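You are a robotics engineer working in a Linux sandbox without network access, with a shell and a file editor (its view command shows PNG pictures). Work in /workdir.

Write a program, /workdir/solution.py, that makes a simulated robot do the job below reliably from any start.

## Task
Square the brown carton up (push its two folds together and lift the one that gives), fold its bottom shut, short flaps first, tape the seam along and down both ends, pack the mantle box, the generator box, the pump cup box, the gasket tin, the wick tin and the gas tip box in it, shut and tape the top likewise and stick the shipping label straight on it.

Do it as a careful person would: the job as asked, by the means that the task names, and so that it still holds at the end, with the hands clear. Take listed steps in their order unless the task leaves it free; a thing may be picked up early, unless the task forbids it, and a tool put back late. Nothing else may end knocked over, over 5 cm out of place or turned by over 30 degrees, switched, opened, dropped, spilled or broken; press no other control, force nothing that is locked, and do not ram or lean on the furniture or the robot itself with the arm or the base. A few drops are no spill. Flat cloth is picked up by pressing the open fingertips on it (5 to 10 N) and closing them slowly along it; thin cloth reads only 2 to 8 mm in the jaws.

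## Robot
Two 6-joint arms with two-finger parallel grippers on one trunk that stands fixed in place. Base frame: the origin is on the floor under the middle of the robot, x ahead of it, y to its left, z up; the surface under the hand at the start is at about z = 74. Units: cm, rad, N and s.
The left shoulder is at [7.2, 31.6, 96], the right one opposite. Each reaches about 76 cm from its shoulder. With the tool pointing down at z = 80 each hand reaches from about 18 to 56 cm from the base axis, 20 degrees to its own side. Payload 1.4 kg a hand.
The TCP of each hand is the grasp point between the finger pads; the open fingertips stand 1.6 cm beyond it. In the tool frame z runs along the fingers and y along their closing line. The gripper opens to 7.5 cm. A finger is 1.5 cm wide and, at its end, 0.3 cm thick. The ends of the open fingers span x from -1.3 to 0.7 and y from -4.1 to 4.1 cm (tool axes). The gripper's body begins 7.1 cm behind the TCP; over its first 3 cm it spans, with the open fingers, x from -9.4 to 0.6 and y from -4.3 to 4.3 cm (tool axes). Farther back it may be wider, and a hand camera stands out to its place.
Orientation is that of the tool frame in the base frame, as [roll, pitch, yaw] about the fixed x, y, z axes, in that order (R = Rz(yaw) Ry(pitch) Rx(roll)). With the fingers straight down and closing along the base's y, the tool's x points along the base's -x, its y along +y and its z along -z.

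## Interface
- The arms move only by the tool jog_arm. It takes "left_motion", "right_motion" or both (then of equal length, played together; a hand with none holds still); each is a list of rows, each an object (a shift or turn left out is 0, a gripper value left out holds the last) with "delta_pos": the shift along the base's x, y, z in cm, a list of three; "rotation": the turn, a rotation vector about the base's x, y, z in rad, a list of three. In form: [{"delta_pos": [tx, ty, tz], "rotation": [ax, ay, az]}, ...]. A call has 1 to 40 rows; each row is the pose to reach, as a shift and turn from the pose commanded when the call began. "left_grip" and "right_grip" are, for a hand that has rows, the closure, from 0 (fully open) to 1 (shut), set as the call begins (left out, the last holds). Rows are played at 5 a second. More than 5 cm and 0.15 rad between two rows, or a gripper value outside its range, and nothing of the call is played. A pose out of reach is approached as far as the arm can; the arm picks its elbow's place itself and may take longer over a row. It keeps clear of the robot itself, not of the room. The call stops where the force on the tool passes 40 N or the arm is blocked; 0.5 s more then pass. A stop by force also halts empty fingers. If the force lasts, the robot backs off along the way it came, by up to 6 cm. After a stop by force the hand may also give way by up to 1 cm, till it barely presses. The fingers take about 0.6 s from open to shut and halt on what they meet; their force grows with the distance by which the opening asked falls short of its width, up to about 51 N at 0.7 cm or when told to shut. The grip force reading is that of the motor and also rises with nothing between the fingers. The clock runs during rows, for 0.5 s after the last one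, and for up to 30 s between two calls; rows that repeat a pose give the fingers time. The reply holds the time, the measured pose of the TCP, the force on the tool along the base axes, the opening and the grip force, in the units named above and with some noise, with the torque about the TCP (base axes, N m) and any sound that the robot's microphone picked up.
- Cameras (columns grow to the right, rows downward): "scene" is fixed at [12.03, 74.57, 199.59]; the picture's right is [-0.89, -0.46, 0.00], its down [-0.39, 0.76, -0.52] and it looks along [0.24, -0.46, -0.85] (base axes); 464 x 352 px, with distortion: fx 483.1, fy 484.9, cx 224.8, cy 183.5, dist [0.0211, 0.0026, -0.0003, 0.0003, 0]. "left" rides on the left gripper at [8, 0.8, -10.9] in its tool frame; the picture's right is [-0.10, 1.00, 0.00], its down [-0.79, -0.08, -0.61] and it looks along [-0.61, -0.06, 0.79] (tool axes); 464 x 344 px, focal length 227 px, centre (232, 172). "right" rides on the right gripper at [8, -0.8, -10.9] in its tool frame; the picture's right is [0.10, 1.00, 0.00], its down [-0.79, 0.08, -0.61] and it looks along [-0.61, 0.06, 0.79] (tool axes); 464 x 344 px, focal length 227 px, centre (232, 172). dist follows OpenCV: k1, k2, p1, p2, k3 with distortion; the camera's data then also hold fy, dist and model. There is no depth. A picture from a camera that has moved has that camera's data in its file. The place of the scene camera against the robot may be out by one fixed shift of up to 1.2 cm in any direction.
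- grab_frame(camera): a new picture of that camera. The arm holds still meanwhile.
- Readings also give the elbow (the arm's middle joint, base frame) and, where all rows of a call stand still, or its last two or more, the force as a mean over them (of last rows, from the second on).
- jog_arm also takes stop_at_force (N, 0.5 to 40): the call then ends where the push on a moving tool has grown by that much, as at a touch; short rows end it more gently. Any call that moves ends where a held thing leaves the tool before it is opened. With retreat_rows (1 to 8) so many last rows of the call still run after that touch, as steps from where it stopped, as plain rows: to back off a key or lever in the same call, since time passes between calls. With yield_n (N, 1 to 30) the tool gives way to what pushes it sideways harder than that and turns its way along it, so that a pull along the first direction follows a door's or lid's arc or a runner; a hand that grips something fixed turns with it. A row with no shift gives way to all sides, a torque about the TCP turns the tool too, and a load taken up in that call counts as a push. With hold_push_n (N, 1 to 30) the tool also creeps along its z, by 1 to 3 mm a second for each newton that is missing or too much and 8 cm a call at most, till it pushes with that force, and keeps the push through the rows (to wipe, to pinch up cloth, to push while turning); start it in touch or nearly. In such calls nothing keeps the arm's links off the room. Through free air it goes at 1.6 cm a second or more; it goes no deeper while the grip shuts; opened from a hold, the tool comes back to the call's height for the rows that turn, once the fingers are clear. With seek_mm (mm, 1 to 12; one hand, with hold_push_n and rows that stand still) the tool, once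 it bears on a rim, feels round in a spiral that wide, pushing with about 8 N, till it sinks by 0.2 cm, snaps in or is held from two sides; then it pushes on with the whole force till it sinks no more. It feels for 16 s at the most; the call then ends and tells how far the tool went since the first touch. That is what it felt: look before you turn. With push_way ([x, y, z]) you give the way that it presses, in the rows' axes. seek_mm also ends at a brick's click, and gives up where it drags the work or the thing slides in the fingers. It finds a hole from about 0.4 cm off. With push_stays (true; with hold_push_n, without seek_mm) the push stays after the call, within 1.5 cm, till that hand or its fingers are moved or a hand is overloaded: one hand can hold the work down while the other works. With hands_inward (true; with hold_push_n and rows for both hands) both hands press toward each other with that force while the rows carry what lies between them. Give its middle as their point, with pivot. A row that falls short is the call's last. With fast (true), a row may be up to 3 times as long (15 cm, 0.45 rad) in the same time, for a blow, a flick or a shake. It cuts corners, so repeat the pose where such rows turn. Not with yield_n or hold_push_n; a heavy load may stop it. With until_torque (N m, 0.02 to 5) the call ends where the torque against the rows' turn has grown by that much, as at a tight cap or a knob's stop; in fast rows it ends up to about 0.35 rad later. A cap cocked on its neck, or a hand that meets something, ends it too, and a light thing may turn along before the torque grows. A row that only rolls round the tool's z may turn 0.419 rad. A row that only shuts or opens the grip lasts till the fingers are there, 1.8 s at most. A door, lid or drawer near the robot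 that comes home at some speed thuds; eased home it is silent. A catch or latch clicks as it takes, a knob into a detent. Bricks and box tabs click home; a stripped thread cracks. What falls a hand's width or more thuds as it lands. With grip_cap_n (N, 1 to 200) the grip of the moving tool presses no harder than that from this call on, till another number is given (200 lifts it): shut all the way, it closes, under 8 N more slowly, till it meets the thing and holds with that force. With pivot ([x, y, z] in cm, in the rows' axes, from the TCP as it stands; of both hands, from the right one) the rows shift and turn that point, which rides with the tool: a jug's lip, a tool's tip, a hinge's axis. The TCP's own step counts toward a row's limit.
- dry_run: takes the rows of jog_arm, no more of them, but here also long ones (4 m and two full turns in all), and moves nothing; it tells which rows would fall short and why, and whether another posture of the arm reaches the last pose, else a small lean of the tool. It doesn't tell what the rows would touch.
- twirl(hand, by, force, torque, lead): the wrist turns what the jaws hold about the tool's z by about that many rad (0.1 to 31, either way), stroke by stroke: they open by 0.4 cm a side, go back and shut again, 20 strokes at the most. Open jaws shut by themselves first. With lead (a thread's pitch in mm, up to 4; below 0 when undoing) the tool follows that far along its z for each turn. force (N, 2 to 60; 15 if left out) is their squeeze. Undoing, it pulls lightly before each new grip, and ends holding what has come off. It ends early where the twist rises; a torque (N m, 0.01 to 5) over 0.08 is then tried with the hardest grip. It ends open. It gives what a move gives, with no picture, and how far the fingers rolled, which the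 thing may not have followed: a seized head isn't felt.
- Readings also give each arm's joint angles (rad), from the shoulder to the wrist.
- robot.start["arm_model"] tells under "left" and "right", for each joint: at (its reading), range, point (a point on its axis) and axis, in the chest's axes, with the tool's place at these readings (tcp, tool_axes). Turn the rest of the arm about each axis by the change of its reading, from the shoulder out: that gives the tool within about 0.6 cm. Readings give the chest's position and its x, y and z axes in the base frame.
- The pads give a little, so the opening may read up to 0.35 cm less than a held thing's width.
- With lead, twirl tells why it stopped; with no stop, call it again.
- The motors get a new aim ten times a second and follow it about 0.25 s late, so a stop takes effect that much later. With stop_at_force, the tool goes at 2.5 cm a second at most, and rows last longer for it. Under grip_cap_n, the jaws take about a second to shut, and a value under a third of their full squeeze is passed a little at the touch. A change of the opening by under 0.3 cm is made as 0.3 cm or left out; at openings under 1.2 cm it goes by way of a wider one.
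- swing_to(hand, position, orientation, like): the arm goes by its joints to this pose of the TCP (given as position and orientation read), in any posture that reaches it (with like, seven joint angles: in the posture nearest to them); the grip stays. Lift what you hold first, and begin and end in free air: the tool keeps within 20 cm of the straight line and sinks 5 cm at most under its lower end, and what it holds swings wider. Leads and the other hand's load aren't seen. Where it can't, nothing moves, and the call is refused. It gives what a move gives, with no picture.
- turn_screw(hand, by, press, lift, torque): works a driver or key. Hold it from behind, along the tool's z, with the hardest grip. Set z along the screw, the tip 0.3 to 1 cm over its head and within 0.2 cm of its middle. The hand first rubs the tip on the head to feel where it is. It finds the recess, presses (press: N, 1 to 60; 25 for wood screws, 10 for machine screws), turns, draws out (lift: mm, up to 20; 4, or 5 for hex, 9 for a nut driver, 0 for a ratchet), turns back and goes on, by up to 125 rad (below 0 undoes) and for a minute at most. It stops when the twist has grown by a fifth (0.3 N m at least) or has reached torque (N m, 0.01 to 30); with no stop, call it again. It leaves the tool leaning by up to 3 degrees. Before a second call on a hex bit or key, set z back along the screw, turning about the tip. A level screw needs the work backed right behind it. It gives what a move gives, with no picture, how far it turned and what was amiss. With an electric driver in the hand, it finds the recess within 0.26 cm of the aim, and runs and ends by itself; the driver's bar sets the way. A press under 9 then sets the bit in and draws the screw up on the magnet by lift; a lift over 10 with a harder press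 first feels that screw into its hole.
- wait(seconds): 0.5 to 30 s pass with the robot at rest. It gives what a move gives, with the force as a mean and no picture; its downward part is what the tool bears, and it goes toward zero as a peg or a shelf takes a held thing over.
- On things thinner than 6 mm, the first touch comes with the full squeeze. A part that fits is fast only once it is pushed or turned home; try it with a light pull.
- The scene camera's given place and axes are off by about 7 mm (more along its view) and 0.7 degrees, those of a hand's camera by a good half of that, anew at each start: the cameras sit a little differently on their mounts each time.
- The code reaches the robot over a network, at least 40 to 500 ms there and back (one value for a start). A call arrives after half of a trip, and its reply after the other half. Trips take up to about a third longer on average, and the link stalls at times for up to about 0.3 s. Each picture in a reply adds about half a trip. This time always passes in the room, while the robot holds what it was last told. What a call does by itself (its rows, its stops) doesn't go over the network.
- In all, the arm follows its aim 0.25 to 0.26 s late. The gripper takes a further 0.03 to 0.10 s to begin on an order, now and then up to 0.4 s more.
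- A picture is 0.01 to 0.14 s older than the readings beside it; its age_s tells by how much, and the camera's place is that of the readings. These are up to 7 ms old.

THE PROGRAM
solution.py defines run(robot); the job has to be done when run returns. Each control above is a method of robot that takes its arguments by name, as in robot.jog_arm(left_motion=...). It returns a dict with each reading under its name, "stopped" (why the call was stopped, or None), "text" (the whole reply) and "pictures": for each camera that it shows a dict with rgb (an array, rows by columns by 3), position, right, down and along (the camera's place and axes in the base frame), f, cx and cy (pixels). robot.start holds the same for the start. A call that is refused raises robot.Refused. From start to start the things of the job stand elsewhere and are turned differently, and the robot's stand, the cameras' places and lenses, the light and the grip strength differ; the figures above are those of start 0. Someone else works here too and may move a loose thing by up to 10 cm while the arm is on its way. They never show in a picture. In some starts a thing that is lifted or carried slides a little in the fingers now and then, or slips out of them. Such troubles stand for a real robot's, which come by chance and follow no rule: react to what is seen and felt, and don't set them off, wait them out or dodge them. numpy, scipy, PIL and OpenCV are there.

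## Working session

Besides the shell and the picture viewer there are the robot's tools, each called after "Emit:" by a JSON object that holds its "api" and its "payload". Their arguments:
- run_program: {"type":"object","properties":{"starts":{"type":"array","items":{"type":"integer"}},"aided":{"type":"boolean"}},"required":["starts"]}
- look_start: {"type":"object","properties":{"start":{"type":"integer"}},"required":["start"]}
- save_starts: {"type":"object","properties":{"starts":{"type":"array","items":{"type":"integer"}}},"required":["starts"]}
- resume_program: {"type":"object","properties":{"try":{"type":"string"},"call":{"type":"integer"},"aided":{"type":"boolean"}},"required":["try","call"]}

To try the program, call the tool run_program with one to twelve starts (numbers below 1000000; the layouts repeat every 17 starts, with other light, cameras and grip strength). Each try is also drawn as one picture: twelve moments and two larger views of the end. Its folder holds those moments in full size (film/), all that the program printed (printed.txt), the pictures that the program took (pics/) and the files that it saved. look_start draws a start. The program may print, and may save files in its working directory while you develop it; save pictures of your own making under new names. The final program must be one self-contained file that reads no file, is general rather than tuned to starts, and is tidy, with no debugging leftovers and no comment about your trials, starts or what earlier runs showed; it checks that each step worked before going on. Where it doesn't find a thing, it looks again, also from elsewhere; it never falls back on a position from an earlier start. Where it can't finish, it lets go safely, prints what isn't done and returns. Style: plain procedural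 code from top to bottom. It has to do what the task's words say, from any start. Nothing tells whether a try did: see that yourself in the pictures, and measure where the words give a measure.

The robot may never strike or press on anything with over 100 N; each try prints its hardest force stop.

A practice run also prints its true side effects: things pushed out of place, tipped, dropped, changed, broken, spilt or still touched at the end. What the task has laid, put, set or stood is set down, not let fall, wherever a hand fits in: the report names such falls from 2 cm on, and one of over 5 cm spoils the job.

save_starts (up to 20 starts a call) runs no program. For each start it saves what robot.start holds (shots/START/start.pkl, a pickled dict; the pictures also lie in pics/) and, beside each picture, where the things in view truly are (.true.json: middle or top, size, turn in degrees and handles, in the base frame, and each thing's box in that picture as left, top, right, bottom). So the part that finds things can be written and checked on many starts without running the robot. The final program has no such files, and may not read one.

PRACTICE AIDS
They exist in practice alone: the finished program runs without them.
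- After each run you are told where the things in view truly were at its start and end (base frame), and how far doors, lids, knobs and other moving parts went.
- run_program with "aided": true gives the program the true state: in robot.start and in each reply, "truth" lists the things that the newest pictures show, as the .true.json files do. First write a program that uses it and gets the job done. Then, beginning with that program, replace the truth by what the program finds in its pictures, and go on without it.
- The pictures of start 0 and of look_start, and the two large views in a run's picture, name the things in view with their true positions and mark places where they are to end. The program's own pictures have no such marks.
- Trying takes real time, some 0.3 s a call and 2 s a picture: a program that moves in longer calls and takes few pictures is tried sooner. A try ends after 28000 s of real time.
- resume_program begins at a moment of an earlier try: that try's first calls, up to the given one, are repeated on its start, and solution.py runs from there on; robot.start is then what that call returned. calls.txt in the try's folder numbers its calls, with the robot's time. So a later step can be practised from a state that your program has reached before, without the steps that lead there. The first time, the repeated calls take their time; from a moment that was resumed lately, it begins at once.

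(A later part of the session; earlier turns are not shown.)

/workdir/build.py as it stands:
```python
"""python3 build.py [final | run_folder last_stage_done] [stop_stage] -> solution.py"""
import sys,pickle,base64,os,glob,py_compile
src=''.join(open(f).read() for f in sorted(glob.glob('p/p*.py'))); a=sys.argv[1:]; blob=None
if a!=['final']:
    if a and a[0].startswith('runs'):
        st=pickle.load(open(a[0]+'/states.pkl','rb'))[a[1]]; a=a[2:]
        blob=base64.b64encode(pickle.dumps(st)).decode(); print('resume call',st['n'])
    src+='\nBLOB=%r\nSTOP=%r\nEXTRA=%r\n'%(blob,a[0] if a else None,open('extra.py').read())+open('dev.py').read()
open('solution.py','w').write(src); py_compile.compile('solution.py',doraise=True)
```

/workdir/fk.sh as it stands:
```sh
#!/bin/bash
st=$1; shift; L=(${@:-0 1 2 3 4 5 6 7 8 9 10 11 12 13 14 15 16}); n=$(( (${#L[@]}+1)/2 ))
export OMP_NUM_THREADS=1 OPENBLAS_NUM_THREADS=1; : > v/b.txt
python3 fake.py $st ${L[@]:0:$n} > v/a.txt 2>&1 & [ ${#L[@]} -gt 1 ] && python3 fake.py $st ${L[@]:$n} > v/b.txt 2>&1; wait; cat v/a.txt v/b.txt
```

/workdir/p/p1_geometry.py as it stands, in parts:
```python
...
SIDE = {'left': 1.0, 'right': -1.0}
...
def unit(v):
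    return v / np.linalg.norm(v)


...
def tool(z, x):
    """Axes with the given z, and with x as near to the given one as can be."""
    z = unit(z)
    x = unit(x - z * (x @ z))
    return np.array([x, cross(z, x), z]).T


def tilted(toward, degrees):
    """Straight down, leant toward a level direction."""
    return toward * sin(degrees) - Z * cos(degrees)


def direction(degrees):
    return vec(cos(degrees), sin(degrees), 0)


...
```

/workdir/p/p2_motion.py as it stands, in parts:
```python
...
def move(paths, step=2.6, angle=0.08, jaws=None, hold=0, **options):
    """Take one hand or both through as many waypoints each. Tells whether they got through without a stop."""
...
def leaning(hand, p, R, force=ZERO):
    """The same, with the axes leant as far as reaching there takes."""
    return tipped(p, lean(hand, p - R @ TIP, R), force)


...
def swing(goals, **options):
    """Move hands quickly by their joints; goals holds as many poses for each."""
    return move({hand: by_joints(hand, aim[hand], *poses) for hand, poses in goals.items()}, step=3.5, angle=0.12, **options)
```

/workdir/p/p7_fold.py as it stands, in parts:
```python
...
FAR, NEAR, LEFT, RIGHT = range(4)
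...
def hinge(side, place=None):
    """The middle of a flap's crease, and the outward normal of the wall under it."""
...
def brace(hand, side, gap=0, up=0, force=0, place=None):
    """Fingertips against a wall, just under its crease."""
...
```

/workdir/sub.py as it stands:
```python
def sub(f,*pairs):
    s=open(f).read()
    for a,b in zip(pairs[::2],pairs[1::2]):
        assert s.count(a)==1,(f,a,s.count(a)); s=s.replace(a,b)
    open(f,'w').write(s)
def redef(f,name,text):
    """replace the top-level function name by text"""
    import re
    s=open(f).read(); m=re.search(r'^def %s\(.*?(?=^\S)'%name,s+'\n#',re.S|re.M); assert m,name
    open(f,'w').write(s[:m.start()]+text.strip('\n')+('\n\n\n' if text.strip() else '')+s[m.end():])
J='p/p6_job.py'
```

Emit:
{"api": "run_program", "payload": {"starts": [1,5,8,12], "aided": true}}

```text
start 1: the program ran to its end; ended at 528 s after 197 calls; force stops 0; side effects: none; picture: runs/123_start1/film.png
truly, at the start (base frame, cm): brown carton middle [51.4, 10.1, 74.2], turned -88.0 degrees; mantle box middle [43.4, 39.2, 76.7], turned 67.0 degrees; brown carton inside top [46.9, 9.9, 81.8], turned -88.0 degrees; generator box middle [63.7, 32.1, 76.4], turned 68.0 degrees; pump cup box middle [47.1, 49.1, 76.6], turned 72.0 degrees; gasket tin middle [53.0, 35.1, 76.4], turned 67.0 degrees; wick tin middle [56.9, 45.4, 76.8], turned 72.0 degrees; gas tip box middle [67.6, 42.4, 76.5], turned 72.0 degrees; shipping label middle [54.4, -39.9, 82.7], turned -89.0 degrees; brown carton back bottom flap middle [43.0, -5.2, 75.1], turned to 0.0 degrees (shut 90.0, open 0.0); brown carton front bottom flap middle [42.5, 9.8, 74.2], turned to 0.0 degrees (shut 90.0, open 0.0); brown carton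 left bottom flap middle [42.8, 13.3, 74.8], turned to 0.0 degrees (shut 90.0, open 0.0); brown carton back wall middle [51.9, -4.9, 75.1], turned to 178.0 degrees (shut 90.0, open 0.0); brown carton left wall middle [51.3, 13.6, 74.8], turned to 2.0 degrees (shut 90.0, open 0.0); brown carton back top flap middle [60.7, -4.7, 75.1], turned to 0.0 degrees (shut 90.0, open 0.0); red tape gun middle [53.5, -24.4, 78.1], turned 1.0 degrees
truly, at the end (base frame, cm): brown carton middle [49.5, 7.6, 86.6], turned -169.0 degrees; mantle box middle [43.4, 39.2, 76.7], turned 67.0 degrees; brown carton inside top [51.0, 0.1, 91.1], turned -169.0 degrees; generator box middle [63.7, 32.1, 76.4], turned 68.0 degrees; pump cup box middle [47.1, 49.1, 76.6], turned 72.0 degrees; gasket tin middle [53.0, 35.1, 76.4], turned 67.0 degrees; wick tin middle [56.9, 45.4, 76.8], turned 72.0 degrees; gas tip box middle [67.6, 42.4, 76.5], turned 72.0 degrees; shipping label middle [54.4, -39.9, 82.7], turned -89.0 degrees; brown carton right bottom flap middle [40.5, -1.9, 95.1], turned to 1.3 degrees (shut 90.0, open 0.0); brown carton front bottom flap middle [49.5, 7.6, 95.5], turned to -0.3 degrees (shut 90.0, open 0.0); brown carton back bottom flap middle [53.3, -7.5, 95.5], turned to -3.0 degrees (shut 90.0, open 0.0); brown carton right wall middle [40.4, -2.0, 86.6], turned to 93.3 degrees (shut 90.0, open 0.0); brown carton back wall middle [53.3, -7.3, 86.6], turned to 86.7 degrees (shut 90.0, open 0.0); brown carton left bottom flap middle [58.9, 1.4, 92.7], turned to 68.8 degrees (shut 90.0, open 0.0); brown carton right top flap middle [40.5, -1.9, 78.2], turned to 1.0 degrees (shut 90.0, open 0.0)
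truly, parts that move: brown carton back bottom flap turns from 90 (shut) to 0 (open) degrees: 0 at the start, -11.2 to 0 on the way, -3 at the end; brown carton front bottom flap turns from 90 (shut) to 0 (open) degrees: 0 at the start, -1.4 to 0 on the way, -0.3 at the end; brown carton left bottom flap turns from 90 (shut) to 0 (open) degrees: 0 at the start, 0 to 131.1 on the way, 68.8 at the end; brown carton back wall turns from 90 (shut) to 0 (open) degrees: 178 at the start, 45 to 178 on the way, 86.7 at the end; brown carton left wall turns from 90 (shut) to 0 (open) degrees: 2 at the start, 2 to 135 on the way, 93.3 at the end; brown carton back top flap turns from 90 (shut) to 0 (open) degrees: 0 at the start, -1.2 to 0 on the way, -1.2 at the end; brown carton left top flap turns from 90 (shut) to 0 (open) degrees: 0 at the start, -1.5 to 0 on the way, -1.1 at the end; brown carton front top flap turns from 90 (shut) to 0 (open) degrees: 0 at the start, 0 to 2 on the way, 1.4 at the end
FAILED fold_flaps 197 Trouble('the flaps do not fold') fold_flaps:1173

start 5: the program ran to its end; ended at 507 s after 205 calls; force stops 0; side effects: none; picture: runs/123_start5/film.png
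truly, at the start (base frame, cm): brown carton middle [34.4, -1.7, 74.2], turned -103.0 degrees; mantle box middle [33.5, 19.3, 76.7], turned 123.0 degrees; brown carton inside top [30.0, -0.8, 81.8], turned -103.0 degrees; generator box middle [50.8, 32.1, 76.4], turned 123.0 degrees; pump cup box middle [27.4, 27.9, 76.6], turned 127.0 degrees; gasket tin middle [42.4, 24.9, 76.4], turned 123.0 degrees; wick tin middle [36.0, 33.9, 76.8], turned 127.0 degrees; gas tip box middle [44.4, 41.1, 76.5], turned 128.0 degrees; shipping label middle [39.8, -58.0, 82.7], turned -91.0 degrees; brown carton front bottom flap middle [25.7, 0.2, 74.2], turned to 0.0 degrees (shut 90.0, open 0.0); brown carton left bottom flap middle [26.9, 3.6, 74.8], turned to 0.0 degrees (shut 90.0, open 0.0); brown carton left wall middle [35.2, 1.7, 74.8], turned to 2.0 degrees (shut 90.0, open 0.0); brown carton back bottom flap middle [22.4, -14.4, 75.1], turned to 0.0 degrees (shut 90.0, open 0.0); brown carton back wall middle [31.1, -16.4, 75.1], turned to 178.0 degrees (shut 90.0, open 0.0); brown carton left top flap middle [43.4, -0.2, 74.8], turned to 0.0 degrees (shut 90.0, open 0.0); brown carton front top flap middle [43.1, -3.7, 74.2], turned to 0.0 degrees (shut 90.0, open 0.0)
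truly, at the end (base frame, cm): brown carton middle [44.8, 2.0, 86.6], turned -168.0 degrees; mantle box middle [33.5, 19.3, 76.7], turned 123.0 degrees; brown carton inside top [46.4, -5.5, 91.1], turned -168.0 degrees; generator box middle [50.8, 32.1, 76.4], turned 123.0 degrees; pump cup box middle [27.4, 27.9, 76.6], turned 127.0 degrees; gasket tin middle [42.4, 24.9, 76.4], turned 123.0 degrees; wick tin middle [36.0, 33.9, 76.8], turned 127.0 degrees; gas tip box middle [44.4, 41.1, 76.5], turned 128.0 degrees; shipping label middle [39.8, -58.0, 82.7], turned -91.0 degrees; brown carton front bottom flap middle [44.8, 2.1, 95.5], turned to -0.7 degrees (shut 90.0, open 0.0); brown carton right bottom flap middle [36.1, -7.7, 95.1], turned to 1.4 degrees (shut 90.0, open 0.0); brown carton back bottom flap middle [49.0, -13.0, 95.5], turned to -4.2 degrees (shut 90.0, open 0.0); brown carton right wall middle [36.0, -7.7, 86.6], turned to 93.6 degrees (shut 90.0, open 0.0); brown carton left bottom flap middle [54.4, -4.0, 92.7], turned to 68.6 degrees (shut 90.0, open 0.0); brown carton back wall middle [49.0, -12.8, 86.6], turned to 86.4 degrees (shut 90.0, open 0.0); brown carton front top flap middle [44.8, 2.0, 77.8], turned to 0.9 degrees (shut 90.0, open 0.0)
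truly, parts that move: brown carton front bottom flap turns from 90 (shut) to 0 (open) degrees: 0 at the start, -0.7 to 0.2 on the way, -0.7 at the end; brown carton left bottom flap turns from 90 (shut) to 0 (open) degrees: 0 at the start, 0 to 126.8 on the way, 68.6 at the end; brown carton left wall turns from 90 (shut) to 0 (open) degrees: 2 at the start, 2 to 135 on the way, 93.6 at the end; brown carton back bottom flap turns from 90 (shut) to 0 (open) degrees: 0 at the start, -11.6 to 0.4 on the way, -4.2 at the end; brown carton back wall turns from 90 (shut) to 0 (open) degrees: 178 at the start, 45 to 178 on the way, 86.4 at the end; brown carton left top flap turns from 90 (shut) to 0 (open) degrees: 0 at the start, -1.6 to 0 on the way, -1.1 at the end; brown carton front top flap turns from 90 (shut) to 0 (open) degrees: 0 at the start, 0 to 2.2 on the way, 0.9 at the end; brown carton back top flap turns from 90 (shut) to 0 (open) degrees: 0 at the start, -1.6 to 1.2 on the way, 0.3 at the end
FAILED fold_flaps 205 Trouble('the flaps do not fold') fold_flaps:1173

start 8: the program ran to its end; ended at 511 s after 205 calls; force stops 0; side effects: none; picture: runs/123_start8/film.png
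truly, at the start (base frame, cm): brown carton middle [37.0, 4.8, 74.2], turned -90.0 degrees; mantle box middle [28.3, 40.1, 76.7], turned 70.0 degrees; brown carton inside top [32.5, 4.8, 81.8], turned -90.0 degrees; generator box middle [48.8, 33.7, 76.4], turned 70.0 degrees; pump cup box middle [31.6, 50.0, 76.6], turned 74.0 degrees; gasket tin middle [38.1, 36.3, 76.4], turned 69.0 degrees; wick tin middle [41.6, 46.7, 76.8], turned 74.0 degrees; gas tip box middle [52.3, 44.2, 76.5], turned 74.0 degrees; shipping label middle [41.0, -46.5, 82.7], turned -90.0 degrees; brown carton front bottom flap middle [28.1, 4.8, 74.2], turned to 0.0 degrees (shut 90.0, open 0.0); brown carton left bottom flap middle [28.5, 8.3, 74.8], turned to 0.0 degrees (shut 90.0, open 0.0); brown carton back bottom flap middle [28.1, -10.2, 75.1], turned to 0.0 degrees (shut 90.0, open 0.0); brown carton left wall middle [37.0, 8.3, 74.8], turned to 2.0 degrees (shut 90.0, open 0.0); brown carton back wall middle [37.0, -10.2, 75.1], turned to 178.0 degrees (shut 90.0, open 0.0); brown carton front top flap middle [45.9, 4.8, 74.2], turned to 0.0 degrees (shut 90.0, open 0.0); brown carton left top flap middle [45.5, 8.3, 74.8], turned to 0.0 degrees (shut 90.0, open 0.0)
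truly, at the end (base frame, cm): brown carton middle [45.5, 2.2, 86.6], turned -168.0 degrees; mantle box middle [28.3, 40.1, 76.7], turned 70.0 degrees; brown carton inside top [47.0, -5.3, 91.1], turned -168.0 degrees; generator box middle [48.8, 33.7, 76.4], turned 70.0 degrees; pump cup box middle [31.6, 50.0, 76.6], turned 74.0 degrees; gasket tin middle [38.1, 36.3, 76.4], turned 69.0 degrees; wick tin middle [41.6, 46.7, 76.8], turned 74.0 degrees; gas tip box middle [52.3, 44.2, 76.5], turned 74.0 degrees; shipping label middle [41.0, -46.5, 82.7], turned -90.0 degrees; brown carton front bottom flap middle [45.5, 2.2, 95.5], turned to -0.1 degrees (shut 90.0, open 0.0); brown carton right bottom flap middle [36.6, -7.5, 95.1], turned to 1.3 degrees (shut 90.0, open 0.0); brown carton back bottom flap middle [49.5, -13.0, 95.5], turned to -5.1 degrees (shut 90.0, open 0.0); brown carton right wall middle [36.5, -7.5, 86.6], turned to 93.3 degrees (shut 90.0, open 0.0); brown carton left bottom flap middle [55.0, -3.9, 92.7], turned to 68.8 degrees (shut 90.0, open 0.0); brown carton back wall middle [49.4, -12.7, 86.6], turned to 86.7 degrees (shut 90.0, open 0.0); brown carton front top flap middle [45.5, 2.1, 77.8], turned to 0.9 degrees (shut 90.0, open 0.0)
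truly, parts that move: brown carton front bottom flap turns from 90 (shut) to 0 (open) degrees: 0 at the start, -0.1 to 0.1 on the way, -0.1 at the end; brown carton left bottom flap turns from 90 (shut) to 0 (open) degrees: 0 at the start, 0 to 126.8 on the way, 68.8 at the end; brown carton back bottom flap turns from 90 (shut) to 0 (open) degrees: 0 at the start, -12.1 to 0 on the way, -5.1 at the end; brown carton left wall turns from 90 (shut) to 0 (open) degrees: 2 at the start, 2 to 135 on the way, 93.3 at the end; brown carton back wall turns from 90 (shut) to 0 (open) degrees: 178 at the start, 45 to 178 on the way, 86.7 at the end; brown carton front top flap turns from 90 (shut) to 0 (open) degrees: 0 at the start, 0 to 2.2 on the way, 0.9 at the end; brown carton left top flap turns from 90 (shut) to 0 (open) degrees: 0 at the start, -1.7 to 0 on the way, -1.1 at the end; brown carton back top flap turns from 90 (shut) to 0 (open) degrees: 0 at the start, -1.6 to 1.3 on the way, 0.6 at the end
FAILED fold_flaps 205 Trouble('the flaps do not fold') fold_flaps:1173

start 12: the program ran to its end; ended at 565 s after 205 calls; force stops 0; side effects: none; picture: runs/123_start12/film.png
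truly, at the start (base frame, cm): brown carton middle [48.1, 15.7, 74.2], turned -61.0 degrees; mantle box middle [52.2, 62.1, 76.7], turned -33.0 degrees; brown carton inside top [44.3, 13.5, 81.8], turned -61.0 degrees; generator box middle [41.5, 43.4, 76.4], turned -33.0 degrees; pump cup box middle [61.2, 56.7, 76.6], turned -29.0 degrees; gasket tin middle [46.3, 53.3, 76.4], turned -33.0 degrees; wick tin middle [55.8, 47.7, 76.8], turned -29.0 degrees; gas tip box middle [51.0, 37.7, 76.5], turned -28.0 degrees; shipping label middle [50.8, -36.5, 82.7], turned -86.0 degrees; brown carton left bottom flap middle [39.0, 14.6, 74.8], turned to 0.0 degrees (shut 90.0, open 0.0); brown carton front bottom flap middle [40.4, 11.3, 74.2], turned to 0.0 degrees (shut 90.0, open 0.0); brown carton back bottom flap middle [47.7, -1.8, 75.1], turned to 0.0 degrees (shut 90.0, open 0.0); brown carton left wall middle [46.4, 18.7, 74.8], turned to 2.0 degrees (shut 90.0, open 0.0); brown carton back wall middle [55.5, 2.6, 75.1], turned to 178.0 degrees (shut 90.0, open 0.0); brown carton left top flap middle [53.8, 22.9, 74.8], turned to 0.0 degrees (shut 90.0, open 0.0); red tape gun middle [49.1, -21.1, 78.1], turned 4.0 degrees
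truly, at the end (base frame, cm): brown carton middle [46.6, 5.0, 86.6], turned -170.0 degrees; mantle box middle [52.2, 62.1, 76.7], turned -33.0 degrees; brown carton inside top [47.9, -2.5, 91.1], turned -170.0 degrees; generator box middle [41.5, 43.4, 76.4], turned -33.0 degrees; pump cup box middle [61.2, 56.7, 76.6], turned -29.0 degrees; gasket tin middle [46.3, 53.3, 76.4], turned -33.0 degrees; wick tin middle [55.8, 47.7, 76.8], turned -29.0 degrees; gas tip box middle [51.0, 37.7, 76.5], turned -28.0 degrees; shipping label middle [50.8, -36.5, 82.7], turned -86.0 degrees; brown carton front bottom flap middle [46.6, 5.1, 95.5], turned to -0.7 degrees (shut 90.0, open 0.0); brown carton right bottom flap middle [37.5, -4.3, 95.1], turned to 1.4 degrees (shut 90.0, open 0.0); brown carton back bottom flap middle [50.4, -10.2, 95.5], turned to -5.1 degrees (shut 90.0, open 0.0); brown carton right wall middle [37.5, -4.4, 86.6], turned to 94.1 degrees (shut 90.0, open 0.0); brown carton left bottom flap middle [56.0, -1.4, 92.7], turned to 68.3 degrees (shut 90.0, open 0.0); brown carton back wall middle [50.3, -9.9, 86.6], turned to 85.9 degrees (shut 90.0, open 0.0); brown carton right top flap middle [37.5, -4.3, 78.2], turned to 1.0 degrees (shut 90.0, open 0.0)
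truly, parts that move: brown carton left bottom flap turns from 90 (shut) to 0 (open) degrees: 0 at the start, 0 to 126.1 on the way, 68.3 at the end; brown carton front bottom flap turns from 90 (shut) to 0 (open) degrees: 0 at the start, -0.7 to 0.2 on the way, -0.7 at the end; brown carton back bottom flap turns from 90 (shut) to 0 (open) degrees: 0 at the start, -12.5 to 0.1 on the way, -5.1 at the end; brown carton left wall turns from 90 (shut) to 0 (open) degrees: 2 at the start, 2 to 135 on the way, 94.1 at the end; brown carton back wall turns from 90 (shut) to 0 (open) degrees: 178 at the start, 45 to 178 on the way, 85.9 at the end; brown carton left top flap turns from 90 (shut) to 0 (open) degrees: 0 at the start, -1.6 to 0 on the way, -1.1 at the end; brown carton front top flap turns from 90 (shut) to 0 (open) degrees: 0 at the start, 0 to 2.1 on the way, 0.8 at the end; brown carton back top flap turns from 90 (shut) to 0 (open) degrees: 0 at the start, -1.2 to 0 on the way, -1.1 at the end
FAILED fold_flaps 205 Trouble('the flaps do not fold') fold_flaps:1173
```

```bash
cd /workdir && ./lc.sh 123_start5 fold_flaps | cut -c1-900; ./lc.sh 123_start1 fold_flaps | cut -c1-500; diff <(sed -n '/^def fold_flap(/,/^def crease/p' runs/121_start5/solution.py) <(sed -n '/^def fold_flap(/,/^def crease/p' solution.py)
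```

```text
== 5 FOLD_FLAPS >fold_far 86:(42.5 -6.3 5 -3)69 -1 -1 -4 >fold1 93:(48.2 -5.4 11 3)69 1 -1 -4 >leadright:3 102:(41.8 -6.2 6 -3)69 1 -1 -4 >fold1 109:(46.7 -5.5 12 4)69 1 -1 -4 >leadright:3 118:[41.2 -6.4] [8 2 64 1 -2 -6] 0.25 true [41.9 -6.4] [7 -3 69 1 -1 -4] z86.6 >fold1 125:(46.8 -5.7 12 4)69 1 -1 -4 >leadright:3 134:(42.0 -6.2 6 -3)69 1 -1 -4 >fold1 141:(47.0 -5.5 12 4)69 1 -1 -4 >leadright:3 150:(41.9 -6.1 6 -3)68 1 -1 -4 >fold1 157:(47.1 -5.1 11 2)69 1 -1 -4 >leadright:3 166:(41.7 -6.1 6 -3)68 1 -1 -4 >fold1 173:(46.2 -5.4 11 3)69 1 -1 -5 >leadright:3 182:(41.9 -6.4 6 -3)69 1 -1 -4 >fold1 189:(47.0 -5.3 10 4)69 1 -1 -4 >leadright:3 198:(42.0 -6.2 6 -3)68 1 -1 -4 >fold1 205:(46.9 -5.4 12 4)69 1 -1 -4 FAILED Trouble('the flaps do not fold')
== 1 FOLD_FLAPS >fold_far 78:(46.8 -1.3 5 -3)69 -1 -1 -2 >fold1 85:(52.3 -0.3 9 3)69 1 -1 -3 >leadleft:2 94:(45.9 -1.5 8 -2)69 1 -1 -3 >fold1 101:(51.1 -0.2 12 3)69 1 -1 -3 >leadleft:2 110:(46.3 -1.3 8 -3)69 1 -0 -3 >fold1 117:(51.7 -0.0 11 3)69 1 -0 -3 >leadleft:2 126:(46.0 -1.3 8 -2)68 1 -0 -3 >fold1 133:(51.0 -0.1 11 2)69 1 -0 -3 >leadleft:2 142:(45.9 -1.3 8 -3)68 1 -0 -3 >fold1 149:(51.1 -0.0 11 3)68 1 -0 -3 >leadleft:2 158:(46.4 -1.3 8 -1)68 1 -0 -3 >fold1 165:(51.8 0.1 11 3)69 1 -0 -3 >lea
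5c5
<     (crease, out), opposite = hinge(side), side ^ 1
---
>     crease, out = hinge(side)
8,9c8,12
<         R = tool(tilted(-out, pitch) + (0.3 * cross(Z, out) * -np.sign(out[1]) if long else 0.35 * Y), out)
<         return leaning(hand, crease - inward * out + up * Z, R, -(1 if long else 0.75) * (push * out + press * Z))
---
>         if long:                   # a level finger keeps its hold on the flap, so that the carton cannot tip
>             R = tool(tilted(direction(-76 * SIDE[hand]), pitch), X - Z)
>         else:
>             R = tool(tilted(-out, min(pitch, 55)) + 0.35 * Y, out)
>         return leaning(hand, crease - inward * out + up * Z, R, -(push * out + press * Z) * (1 if long else 0.7))
11,18c14,23
<     swing({hand: [finger(-4, 11, 50)], other: [brace(other, opposite, 2.5, 11)]}, jaws={hand: 0, other: 6 if long else 0})
<     move({hand: [finger(-3, 5, 55)], other: [brace(other, opposite, 2.5)]}, step=2)
<     strokes = [(-0.5, 5, 55, 1, 0, 0), (0.8, 5, 55, 7.5, 1, 0), (2.5, 4.9, 52, 7, 2, 0), (4, 4.3, 47, 4.5, 3.5, 0),
<                (4.9, 2.6, 42, 1.5, 5.5, 1), (5.2, -0.4 if long else 0.4, 33, 0, 6.5, 2)]
<     move({hand: [finger(*stroke[:5]) for stroke in strokes],
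<           other: [brace(other, opposite, stroke[5], 0, 0.9 * stroke[3] if long else 0.5 * stroke[3]) for stroke in strokes]}, step=0.6, hold=2)
<     move({hand: [finger(5, 2, 38), finger(2.5, 5.5, 45), finger(-1, 11, 45)],
<           other: [brace(other, opposite, 2.5, up) for up in (0, 2, 11)]}, step=1.5)
---
>     def backing(gap, up=0, push=0):
>         return brace(other, side ^ 1, gap, up, push * (0.9 if long else 0.5))
> 
>     swing({hand: [finger(-4, 11, 60)], other: [backing(2.5, 11)]}, jaws={hand: 0, other: 6 if long else 0})
>     move({hand: [finger(-3, 5, 82)], other: [backing(2.5)]}, step=2)
>     strokes = [(-0.5, 5, 82, 1, 0, 0), (0.8, 5, 82, 7.5, 3.5, 0), (2.5, 4.9, 80, 7, 4, 0), (4, 4.3, 68, 4.5, 4.5, 0),
>                (4.9, 2.6, 52, 1.5, 5.5, 1), (5.2, -0.4 if long else 0.4, 36, 0, 6.5, 2)]
>     move({hand: [finger(*stroke[:5]) for stroke in strokes], other: [backing(stroke[5], 0, stroke[3]) for stroke in strokes]},
>          step=0.6, angle=0.05, hold=2)
>     move({hand: [finger(5, 2, 38), finger(2.5, 5.5, 45), finger(-1, 11, 45)], other: [backing(2.5, up) for up in (0, 2, 11)]}, step=1.5)
```

```bash
cd /workdir && diff <(sed -n '/^def brace(/,/^def fold_flap(/p' runs/121_start5/solution.py) <(sed -n '/^def brace(/,/^def fold_flap(/p' solution.py); python3 rows.py runs/123_start5 87 90 | cut -c1-200;  python3 rows.py runs/121_start5 87 90 | cut -c1-200; cat rows.py
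```

```text
11c11
<         R, p = tool(-(1.5 if known['rim'] == BOTTOM_UP else 1.2) * out - Z, -Z), crease + (0.4 + gap) * out + (up - 1) * Z
---
>         R, p = tool(-(1.5 if known['rim'] == BOTTOM_UP else 1.2) * out + 0.05 * up * X - Z, -Z), crease + (0.4 + gap) * out + (up - 1.8) * Z
87 194s l[56.2 -6.7 103.8] e[-0.2 0.0 -0.1] a[0 0 -0] F[-0 0 0]/[0 0 0] w0.00 r[26.1 -8.2 103.1] e[-0.2 -0.1 0.2] a[0 -0 0] F[1 1 -0]/[0 0 0] w0.00 
88 196s l[56.2 -6.8 92.9] e[-0.3 0.0 -0.2] a[0 0 0] F[1 -0 -1]/[0 0 0] w0.00 r[27.2 -8.2 96.8] e[0.0 -0.1 -0.1] a[-0 1 -0] F[2 2 -2]/[0 0 0] w0.00 
89 202s l[56.6 -6.8 93.4] e[0.5 0.1 0.7] a[-1 -1 0] F[-0 -0 -1]/[0 0 0] w0.00 r[35.1 -9.0 91.4] e[-0.6 -1.3 -1.3] a[-4 2 -1] F[-1 0 -0]/[0 0 -5] w0.00 
90 205s l[56.4 -6.7 103.5] e[0.0 0.1 -0.4] a[0 0 -0] F[-1 1 1]/[0 0 0] w0.00 r[29.3 -8.0 103.2] e[-0.1 -0.0 0.1] a[0 -0 0] F[-0 -1 1]/[0 0 0] w0.00 
87 198s l[56.2 -6.4 104.4] e[-0.0 -0.0 0.5] a[-1 -0 -0] F[-0 0 0]/[0 0 0] w0.00 r[26.0 -8.1 103.2] e[-0.1 -0.0 0.1] a[0 0 0] F[1 0 -0]/[0 0 0] w0.00 
88 200s l[56.3 -6.4 93.0] e[-0.0 0.1 -0.0] a[0 0 0] F[1 -1 -1]/[0 0 0] w0.00 r[27.1 -8.1 96.7] e[-0.0 -0.1 -0.3] a[-0 1 -0] F[2 1 -1]/[0 0 0] w0.00 
89 205s l[56.0 -6.5 92.8] e[0.1 0.0 0.1] a[-0 -0 -0] F[-0 0 -0]/[0 0 0] w0.00 r[36.0 -7.7 92.6] e[0.4 -0.1 -0.1] a[-0 -1 -1] F[-2 -1 -1]/[0 0 -5] w0.00 
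90 208s l[56.2 -6.4 104.5] e[0.0 0.0 0.6] a[-1 -1 -0] F[-1 1 1]/[0 0 0] w0.00 r[29.2 -7.9 103.2] e[0.0 0.0 0.1] a[0 -0 0] F[-1 -2 1]/[0 0 0] w0.00 
"""rows.py RUN first last [l|r]: true pose, error against the aim and effort after each call"""
from off import *
import sys
exec(source()); g=globals(); run=sys.argv[1]; restore(g,run,keys=KEYS)
for n,st,r,cmd,a,H,*ld in pickle.load(open(run+'/dev.pkl','rb'))['log']:
    if int(sys.argv[2])<=n<=int(sys.argv[3]):
        link['reply']=r; command.update(cmd); o=[]
        if ld: load.update(ld[0]); borne.update(ld[1])
        for h in H:
            if len(sys.argv)>4 and h[0]!=sys.argv[4]: continue
            p,R=pose(h); o.append('%s%s e%s a%s F%s/%s w%.2f'%(h[0],fm(p),fm(p-a[h][0]),fm(np.degrees(between(a[h][1],R)),0),fm(effort(h),0),fm(a[h][2],0),width(h)))
        if o: print(n,'%.0fs'%r['clock'],*o,(r['stopped'] or '')[:30])
```

```bash
cd /workdir && python3 - <<'P'
from sub import *
F='p/p7_fold.py'
redef(F,'fold_flap','''
def fold_flap(side):
    """One hand pushes the flap over while the other backs the opposite wall."""
    long = side != NEAR
    hand, other = ('left', 'right') if side == LEFT else ('right', 'left')
    crease, out = hinge(side)
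    if long:                       # a level finger keeps its hold on the flap, so that the carton cannot tip
        way, camera = direction(-76 * SIDE[hand]), X - Z
        strokes = [(-0.5, 5, 82, 1, 0), (0.8, 5, 82, 7.5, 3.5), (2.5, 4.9, 80, 7, 4), (4, 4.3, 68, 4.5, 4.5), (4.9, 2.6, 52, 1.5, 5.5),
                   (5.2, -0.4, 36, 0, 6.5)]
    else:
        way, camera = unit(0.4 * Y - out), out
        strokes = [(-0.5, 6.2, 57, 1, 0), (0.8, 6.2, 57, 5.5, 0.3), (2.8, 5.5, 54, 5, 1.3), (4.3, 4.4, 50, 3.4, 2.6), (5, 2.6, 45, 1.1, 4.1),
                   (5.2, 0.4, 38, 0, 4.9)]

    def finger(inward, up, pitch, push=0, press=0):
        return leaning(hand, crease - inward * out + up * Z, tool(tilted(way, pitch), camera), -push * out - press * Z)

    def backing(gap, up=0, push=0):
        return brace(other, side ^ 1, gap, up, 0.9 * push)

    swing({hand: [finger(-4, 11, 55)], other: [backing(2.5, 11)]}, jaws={hand: 0, other: 6 if long else 0})
    move({hand: [finger(-3, *strokes[0][1:3])], other: [backing(2.5)]}, step=2)
    move({hand: [finger(*stroke) for stroke in strokes],
          other: [backing(gap, 0, stroke[3]) for stroke, gap in zip(strokes, (0, 0, 0, 0, 1, 2))]}, step=0.6, angle=0.05, hold=2)
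    move({hand: [finger(5, 2, 40), finger(2.5, 5.5, 45), finger(-1, 11, 45)], other: [backing(2.5, up) for up in (0, 2, 11)]}, step=1.5)
''')
P
./fk.sh fold_flaps 0 1 2 4 5 8 10 12 | cut -c1-330; python3 build.py runs/123_start5 86
```

```text
0 DONE 90 0
1 DONE 84 0
2 DONE 90 0 | fold_flap arms -0.35 [54 -5 90][35 -7 94]
4 DONE 83 0 | fold_flap arms -0.57 [52 -6 90][34 -9 94]
5 DONE 83 0 | hook_flap ik 0.00 r[38 -16 77]j3 | hook_flap stand -0.01 r[38 -16 78]
8 DONE 83 0
10 DONE 90 0 | stand_up ik -0.02 r[47 -11 99]j4
12 DONE 90 0 | stand_up ik -0.03 r[35 -1 105]j4
resume call 86
```

```bash
cd /workdir && python3 build.py
```

```text
(no output)
```

Emit:
{"api": "run_program", "payload": {"starts": [1,4,12], "aided": true}}

```text
start 1: the program ran to its end; ended at 498 s after 233 calls; force stops 0; side effects: none; picture: runs/124_start1/film.png
truly, at the start (base frame, cm): brown carton middle [51.4, 10.1, 74.2], turned -88.0 degrees; mantle box middle [43.4, 39.2, 76.7], turned 67.0 degrees; brown carton inside top [46.9, 9.9, 81.8], turned -88.0 degrees; generator box middle [63.7, 32.1, 76.4], turned 68.0 degrees; pump cup box middle [47.1, 49.1, 76.6], turned 72.0 degrees; gasket tin middle [53.0, 35.1, 76.4], turned 67.0 degrees; wick tin middle [56.9, 45.4, 76.8], turned 72.0 degrees; gas tip box middle [67.6, 42.4, 76.5], turned 72.0 degrees; shipping label middle [54.4, -39.9, 82.7], turned -89.0 degrees; brown carton back bottom flap middle [43.0, -5.2, 75.1], turned to 0.0 degrees (shut 90.0, open 0.0); brown carton front bottom flap middle [42.5, 9.8, 74.2], turned to 0.0 degrees (shut 90.0, open 0.0); brown carton left bottom flap middle [42.8, 13.3, 74.8], turned to 0.0 degrees (shut 90.0, open 0.0); brown carton back wall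 middle [51.9, -4.9, 75.1], turned to 178.0 degrees (shut 90.0, open 0.0); brown carton left wall middle [51.3, 13.6, 74.8], turned to 2.0 degrees (shut 90.0, open 0.0); brown carton back top flap middle [60.7, -4.7, 75.1], turned to 0.0 degrees (shut 90.0, open 0.0); red tape gun middle [53.5, -24.4, 78.1], turned 1.0 degrees
truly, at the end (base frame, cm): brown carton middle [51.9, 0.5, 86.6], turned -171.0 degrees; mantle box middle [43.4, 39.2, 76.7], turned 67.0 degrees; generator box middle [63.7, 32.1, 76.4], turned 68.0 degrees; pump cup box middle [47.1, 49.1, 76.6], turned 72.0 degrees; gasket tin middle [53.0, 35.1, 76.4], turned 67.0 degrees; wick tin middle [56.9, 45.4, 76.8], turned 72.0 degrees; gas tip box middle [67.6, 42.4, 76.5], turned 72.0 degrees; shipping label middle [54.4, -39.9, 82.7], turned -89.0 degrees; brown carton back wall middle [54.1, -14.7, 86.6], turned to 91.1 degrees (shut 90.0, open 0.0); brown carton back bottom flap middle [53.6, -11.8, 94.0], turned to 52.3 degrees (shut 90.0, open 0.0); brown carton right bottom flap middle [45.7, -8.4, 91.5], turned to 87.9 degrees (shut 90.0, open 0.0); brown carton right wall middle [42.0, -9.0, 86.6], turned to 88.9 degrees (shut 90.0, open 0.0); red tape gun middle [56.2, -24.3, 78.1], turned 2.0 degrees; brown carton back top flap middle [54.1, -14.7, 77.8], turned to 1.3 degrees (shut 90.0, open 0.0); packing tool board middle [54.8, -31.4, 74.6], turned -89.0 degrees; label feeder middle [57.0, -39.9, 78.9], turned -89.0 degrees
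truly, parts that move: brown carton back bottom flap turns from 90 (shut) to 0 (open) degrees: 0 at the start, -11.7 to 90.5 on the way, 52.3 at the end; brown carton front bottom flap turns from 90 (shut) to 0 (open) degrees: 0 at the start, -0.2 to 90.5 on the way, 53 at the end; brown carton left bottom flap turns from 90 (shut) to 0 (open) degrees: 0 at the start, 0 to 172 on the way, 92.7 at the end; brown carton back wall turns from 90 (shut) to 0 (open) degrees: 178 at the start, 45 to 178 on the way, 91.1 at the end; brown carton left wall turns from 90 (shut) to 0 (open) degrees: 2 at the start, 2 to 135 on the way, 92.4 at the end; brown carton back top flap turns from 90 (shut) to 0 (open) degrees: 0 at the start, -1.2 to 4.3 on the way, 1.3 at the end; brown carton left top flap turns from 90 (shut) to 0 (open) degrees: 0 at the start, -1.4 to 0 on the way, -1.1 at the end; brown carton front top flap turns from 90 (shut) to 0 (open) degrees: 0 at the start, -0.3 to 4.5 on the way, 0.2 at the end
DONE 233 498.1

start 4: the program ran to its end; ended at 509 s after 234 calls; force stops 1, the hardest at 40 N; side effects: none; picture: runs/124_start4/film.png
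truly, at the start (base frame, cm): brown carton middle [41.5, 10.4, 74.2], turned -104.0 degrees; mantle box middle [46.7, 37.8, 76.7], turned -163.0 degrees; brown carton inside top [37.1, 11.5, 81.8], turned -104.0 degrees; generator box middle [39.1, 57.9, 76.4], turned -162.0 degrees; pump cup box middle [36.8, 34.3, 76.6], turned -158.0 degrees; gasket tin middle [43.7, 47.9, 76.4], turned -163.0 degrees; wick tin middle [33.3, 44.2, 76.8], turned -158.0 degrees; gas tip box middle [28.7, 54.3, 76.5], turned -158.0 degrees; shipping label middle [42.8, -41.4, 82.7], turned -90.0 degrees; brown carton back bottom flap middle [29.3, -2.0, 75.1], turned to 0.0 degrees (shut 90.0, open 0.0); brown carton front bottom flap middle [32.8, 12.5, 74.2], turned to 0.0 degrees (shut 90.0, open 0.0); brown carton back wall middle [37.9, -4.1, 75.1], turned to 178.0 degrees (shut 90.0, open 0.0); brown carton left bottom flap middle [34.0, 15.9, 74.8], turned to 0.0 degrees (shut 90.0, open 0.0); brown carton left wall middle [42.3, 13.8, 74.8], turned to 2.0 degrees (shut 90.0, open 0.0); brown carton back top flap middle [46.5, -6.2, 75.1], turned to 0.0 degrees (shut 90.0, open 0.0); copper reserve cap middle [32.5, 71.2, 76.1], turned -90.0 degrees
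truly, at the end (base frame, cm): brown carton middle [43.1, 0.8, 86.6], turned -167.0 degrees; mantle box middle [46.7, 37.8, 76.7], turned -163.0 degrees; brown carton inside top [44.9, -6.6, 91.1], turned -167.0 degrees; generator box middle [39.1, 57.9, 76.4], turned -162.0 degrees; pump cup box middle [36.8, 34.3, 76.6], turned -158.0 degrees; gasket tin middle [43.7, 47.9, 76.4], turned -163.0 degrees; wick tin middle [33.3, 44.2, 76.8], turned -158.0 degrees; gas tip box middle [28.7, 54.3, 76.5], turned -158.0 degrees; shipping label middle [42.8, -41.4, 82.7], turned -90.0 degrees; brown carton back wall middle [47.1, -14.0, 86.6], turned to 88.1 degrees (shut 90.0, open 0.0); brown carton right bottom flap middle [37.9, -8.1, 91.3], turned to 90.3 degrees (shut 90.0, open 0.0); red tape gun middle [43.2, -25.8, 78.1], turned 0.0 degrees; brown carton back bottom flap middle [46.2, -10.3, 91.7], turned to 90.1 degrees (shut 90.0, open 0.0); brown carton right wall middle [34.2, -9.1, 86.6], turned to 91.9 degrees (shut 90.0, open 0.0); brown carton front bottom flap middle [44.0, -2.9, 91.7], turned to 90.3 degrees (shut 90.0, open 0.0); packing tool board middle [43.3, -32.9, 74.6], turned -90.0 degrees
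truly, parts that move: brown carton back bottom flap turns from 90 (shut) to 0 (open) degrees: 0 at the start, -12 to 90.4 on the way, 90.1 at the end; brown carton front bottom flap turns from 90 (shut) to 0 (open) degrees: 0 at the start, -0.1 to 90.3 on the way, 90.3 at the end; brown carton back wall turns from 90 (shut) to 0 (open) degrees: 178 at the start, 45 to 178 on the way, 88.1 at the end; brown carton left bottom flap turns from 90 (shut) to 0 (open) degrees: 0 at the start, 0 to 168.5 on the way, 90.5 at the end; brown carton left wall turns from 90 (shut) to 0 (open) degrees: 2 at the start, 2 to 135 on the way, 90.9 at the end; brown carton back top flap turns from 90 (shut) to 0 (open) degrees: 0 at the start, -1.2 to 4.9 on the way, -0.4 at the end; brown carton right bottom flap turns from 90 (shut) to 0 (open) degrees: -0 at the start, -0.8 to 163.3 on the way, 90.3 at the end; brown carton right wall turns from 90 (shut) to 0 (open) degrees: 2 at the start, 2 to 92.4 on the way, 91.9 at the end
DONE 234 509.1

start 12: the program ran to its end; ended at 530 s after 241 calls; force stops 0; side effects: none; picture: runs/124_start12/film.png
truly, at the start (base frame, cm): brown carton middle [48.1, 15.7, 74.2], turned -61.0 degrees; mantle box middle [52.2, 62.1, 76.7], turned -33.0 degrees; brown carton inside top [44.3, 13.5, 81.8], turned -61.0 degrees; generator box middle [41.5, 43.4, 76.4], turned -33.0 degrees; pump cup box middle [61.2, 56.7, 76.6], turned -29.0 degrees; gasket tin middle [46.3, 53.3, 76.4], turned -33.0 degrees; wick tin middle [55.8, 47.7, 76.8], turned -29.0 degrees; gas tip box middle [51.0, 37.7, 76.5], turned -28.0 degrees; shipping label middle [50.8, -36.5, 82.7], turned -86.0 degrees; brown carton left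 bottom flap middle [39.0, 14.6, 74.8], turned to 0.0 degrees (shut 90.0, open 0.0); brown carton front bottom flap middle [40.4, 11.3, 74.2], turned to 0.0 degrees (shut 90.0, open 0.0); brown carton back bottom flap middle [47.7, -1.8, 75.1], turned to 0.0 degrees (shut 90.0, open 0.0); brown carton left wall middle [46.4, 18.7, 74.8], turned to 2.0 degrees (shut 90.0, open 0.0); brown carton back wall middle [55.5, 2.6, 75.1], turned to 178.0 degrees (shut 90.0, open 0.0); brown carton left top flap middle [53.8, 22.9, 74.8], turned to 0.0 degrees (shut 90.0, open 0.0); red tape gun middle [49.1, -21.1, 78.1], turned 4.0 degrees
truly, at the end (base frame, cm): brown carton middle [41.9, 4.9, 86.6], turned -168.0 degrees; mantle box middle [52.2, 62.1, 76.7], turned -33.0 degrees; generator box middle [41.5, 43.4, 76.4], turned -33.0 degrees; pump cup box middle [61.2, 56.7, 76.6], turned -29.0 degrees; gasket tin middle [46.3, 53.3, 76.4], turned -33.0 degrees; wick tin middle [55.8, 47.7, 76.8], turned -29.0 degrees; gas tip box middle [51.0, 37.7, 76.5], turned -28.0 degrees; shipping label middle [50.8, -36.5, 82.7], turned -86.0 degrees; brown carton back wall middle [45.5, -10.0, 86.6], turned to 88.9 degrees (shut 90.0, open 0.0); brown carton back bottom flap middle [44.6, -6.3, 91.7], turned to 90.2 degrees (shut 90.0, open 0.0); red tape gun middle [50.3, -20.8, 78.1], turned 4.0 degrees; brown carton right bottom flap middle [36.5, -4.0, 91.2], turned to 92.0 degrees (shut 90.0, open 0.0); brown carton back top flap middle [45.4, -9.9, 77.8], turned to 1.5 degrees (shut 90.0, open 0.0); brown carton front bottom flap middle [42.7, 1.2, 91.7], turned to 90.4 degrees (shut 90.0, open 0.0); brown carton right wall middle [32.8, -4.9, 86.6], turned to 91.1 degrees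 (shut 90.0, open 0.0); packing tool board middle [50.7, -28.0, 74.6], turned -86.0 degrees
truly, parts that move: brown carton left bottom flap turns from 90 (shut) to 0 (open) degrees: 0 at the start, 0 to 169.3 on the way, 93.4 at the end; brown carton front bottom flap turns from 90 (shut) to 0 (open) degrees: 0 at the start, 0 to 90.4 on the way, 90.4 at the end; brown carton back bottom flap turns from 90 (shut) to 0 (open) degrees: 0 at the start, -12.2 to 90.5 on the way, 90.2 at the end; brown carton left wall turns from 90 (shut) to 0 (open) degrees: 2 at the start, 2 to 135 on the way, 91.1 at the end; brown carton back wall turns from 90 (shut) to 0 (open) degrees: 178 at the start, 45 to 178 on the way, 88.9 at the end; brown carton left top flap turns from 90 (shut) to 0 (open) degrees: 0 at the start, -1.2 to 0 on the way, -0.9 at the end; brown carton front top flap turns from 90 (shut) to 0 (open) degrees: 0 at the start, -0.1 to 4.8 on the way, -0.1 at the end; brown carton back top flap turns from 90 (shut) to 0 (open) degrees: 0 at the start, -1.1 to 5 on the way, 1.5 at the end
DONE 241 530.1
```

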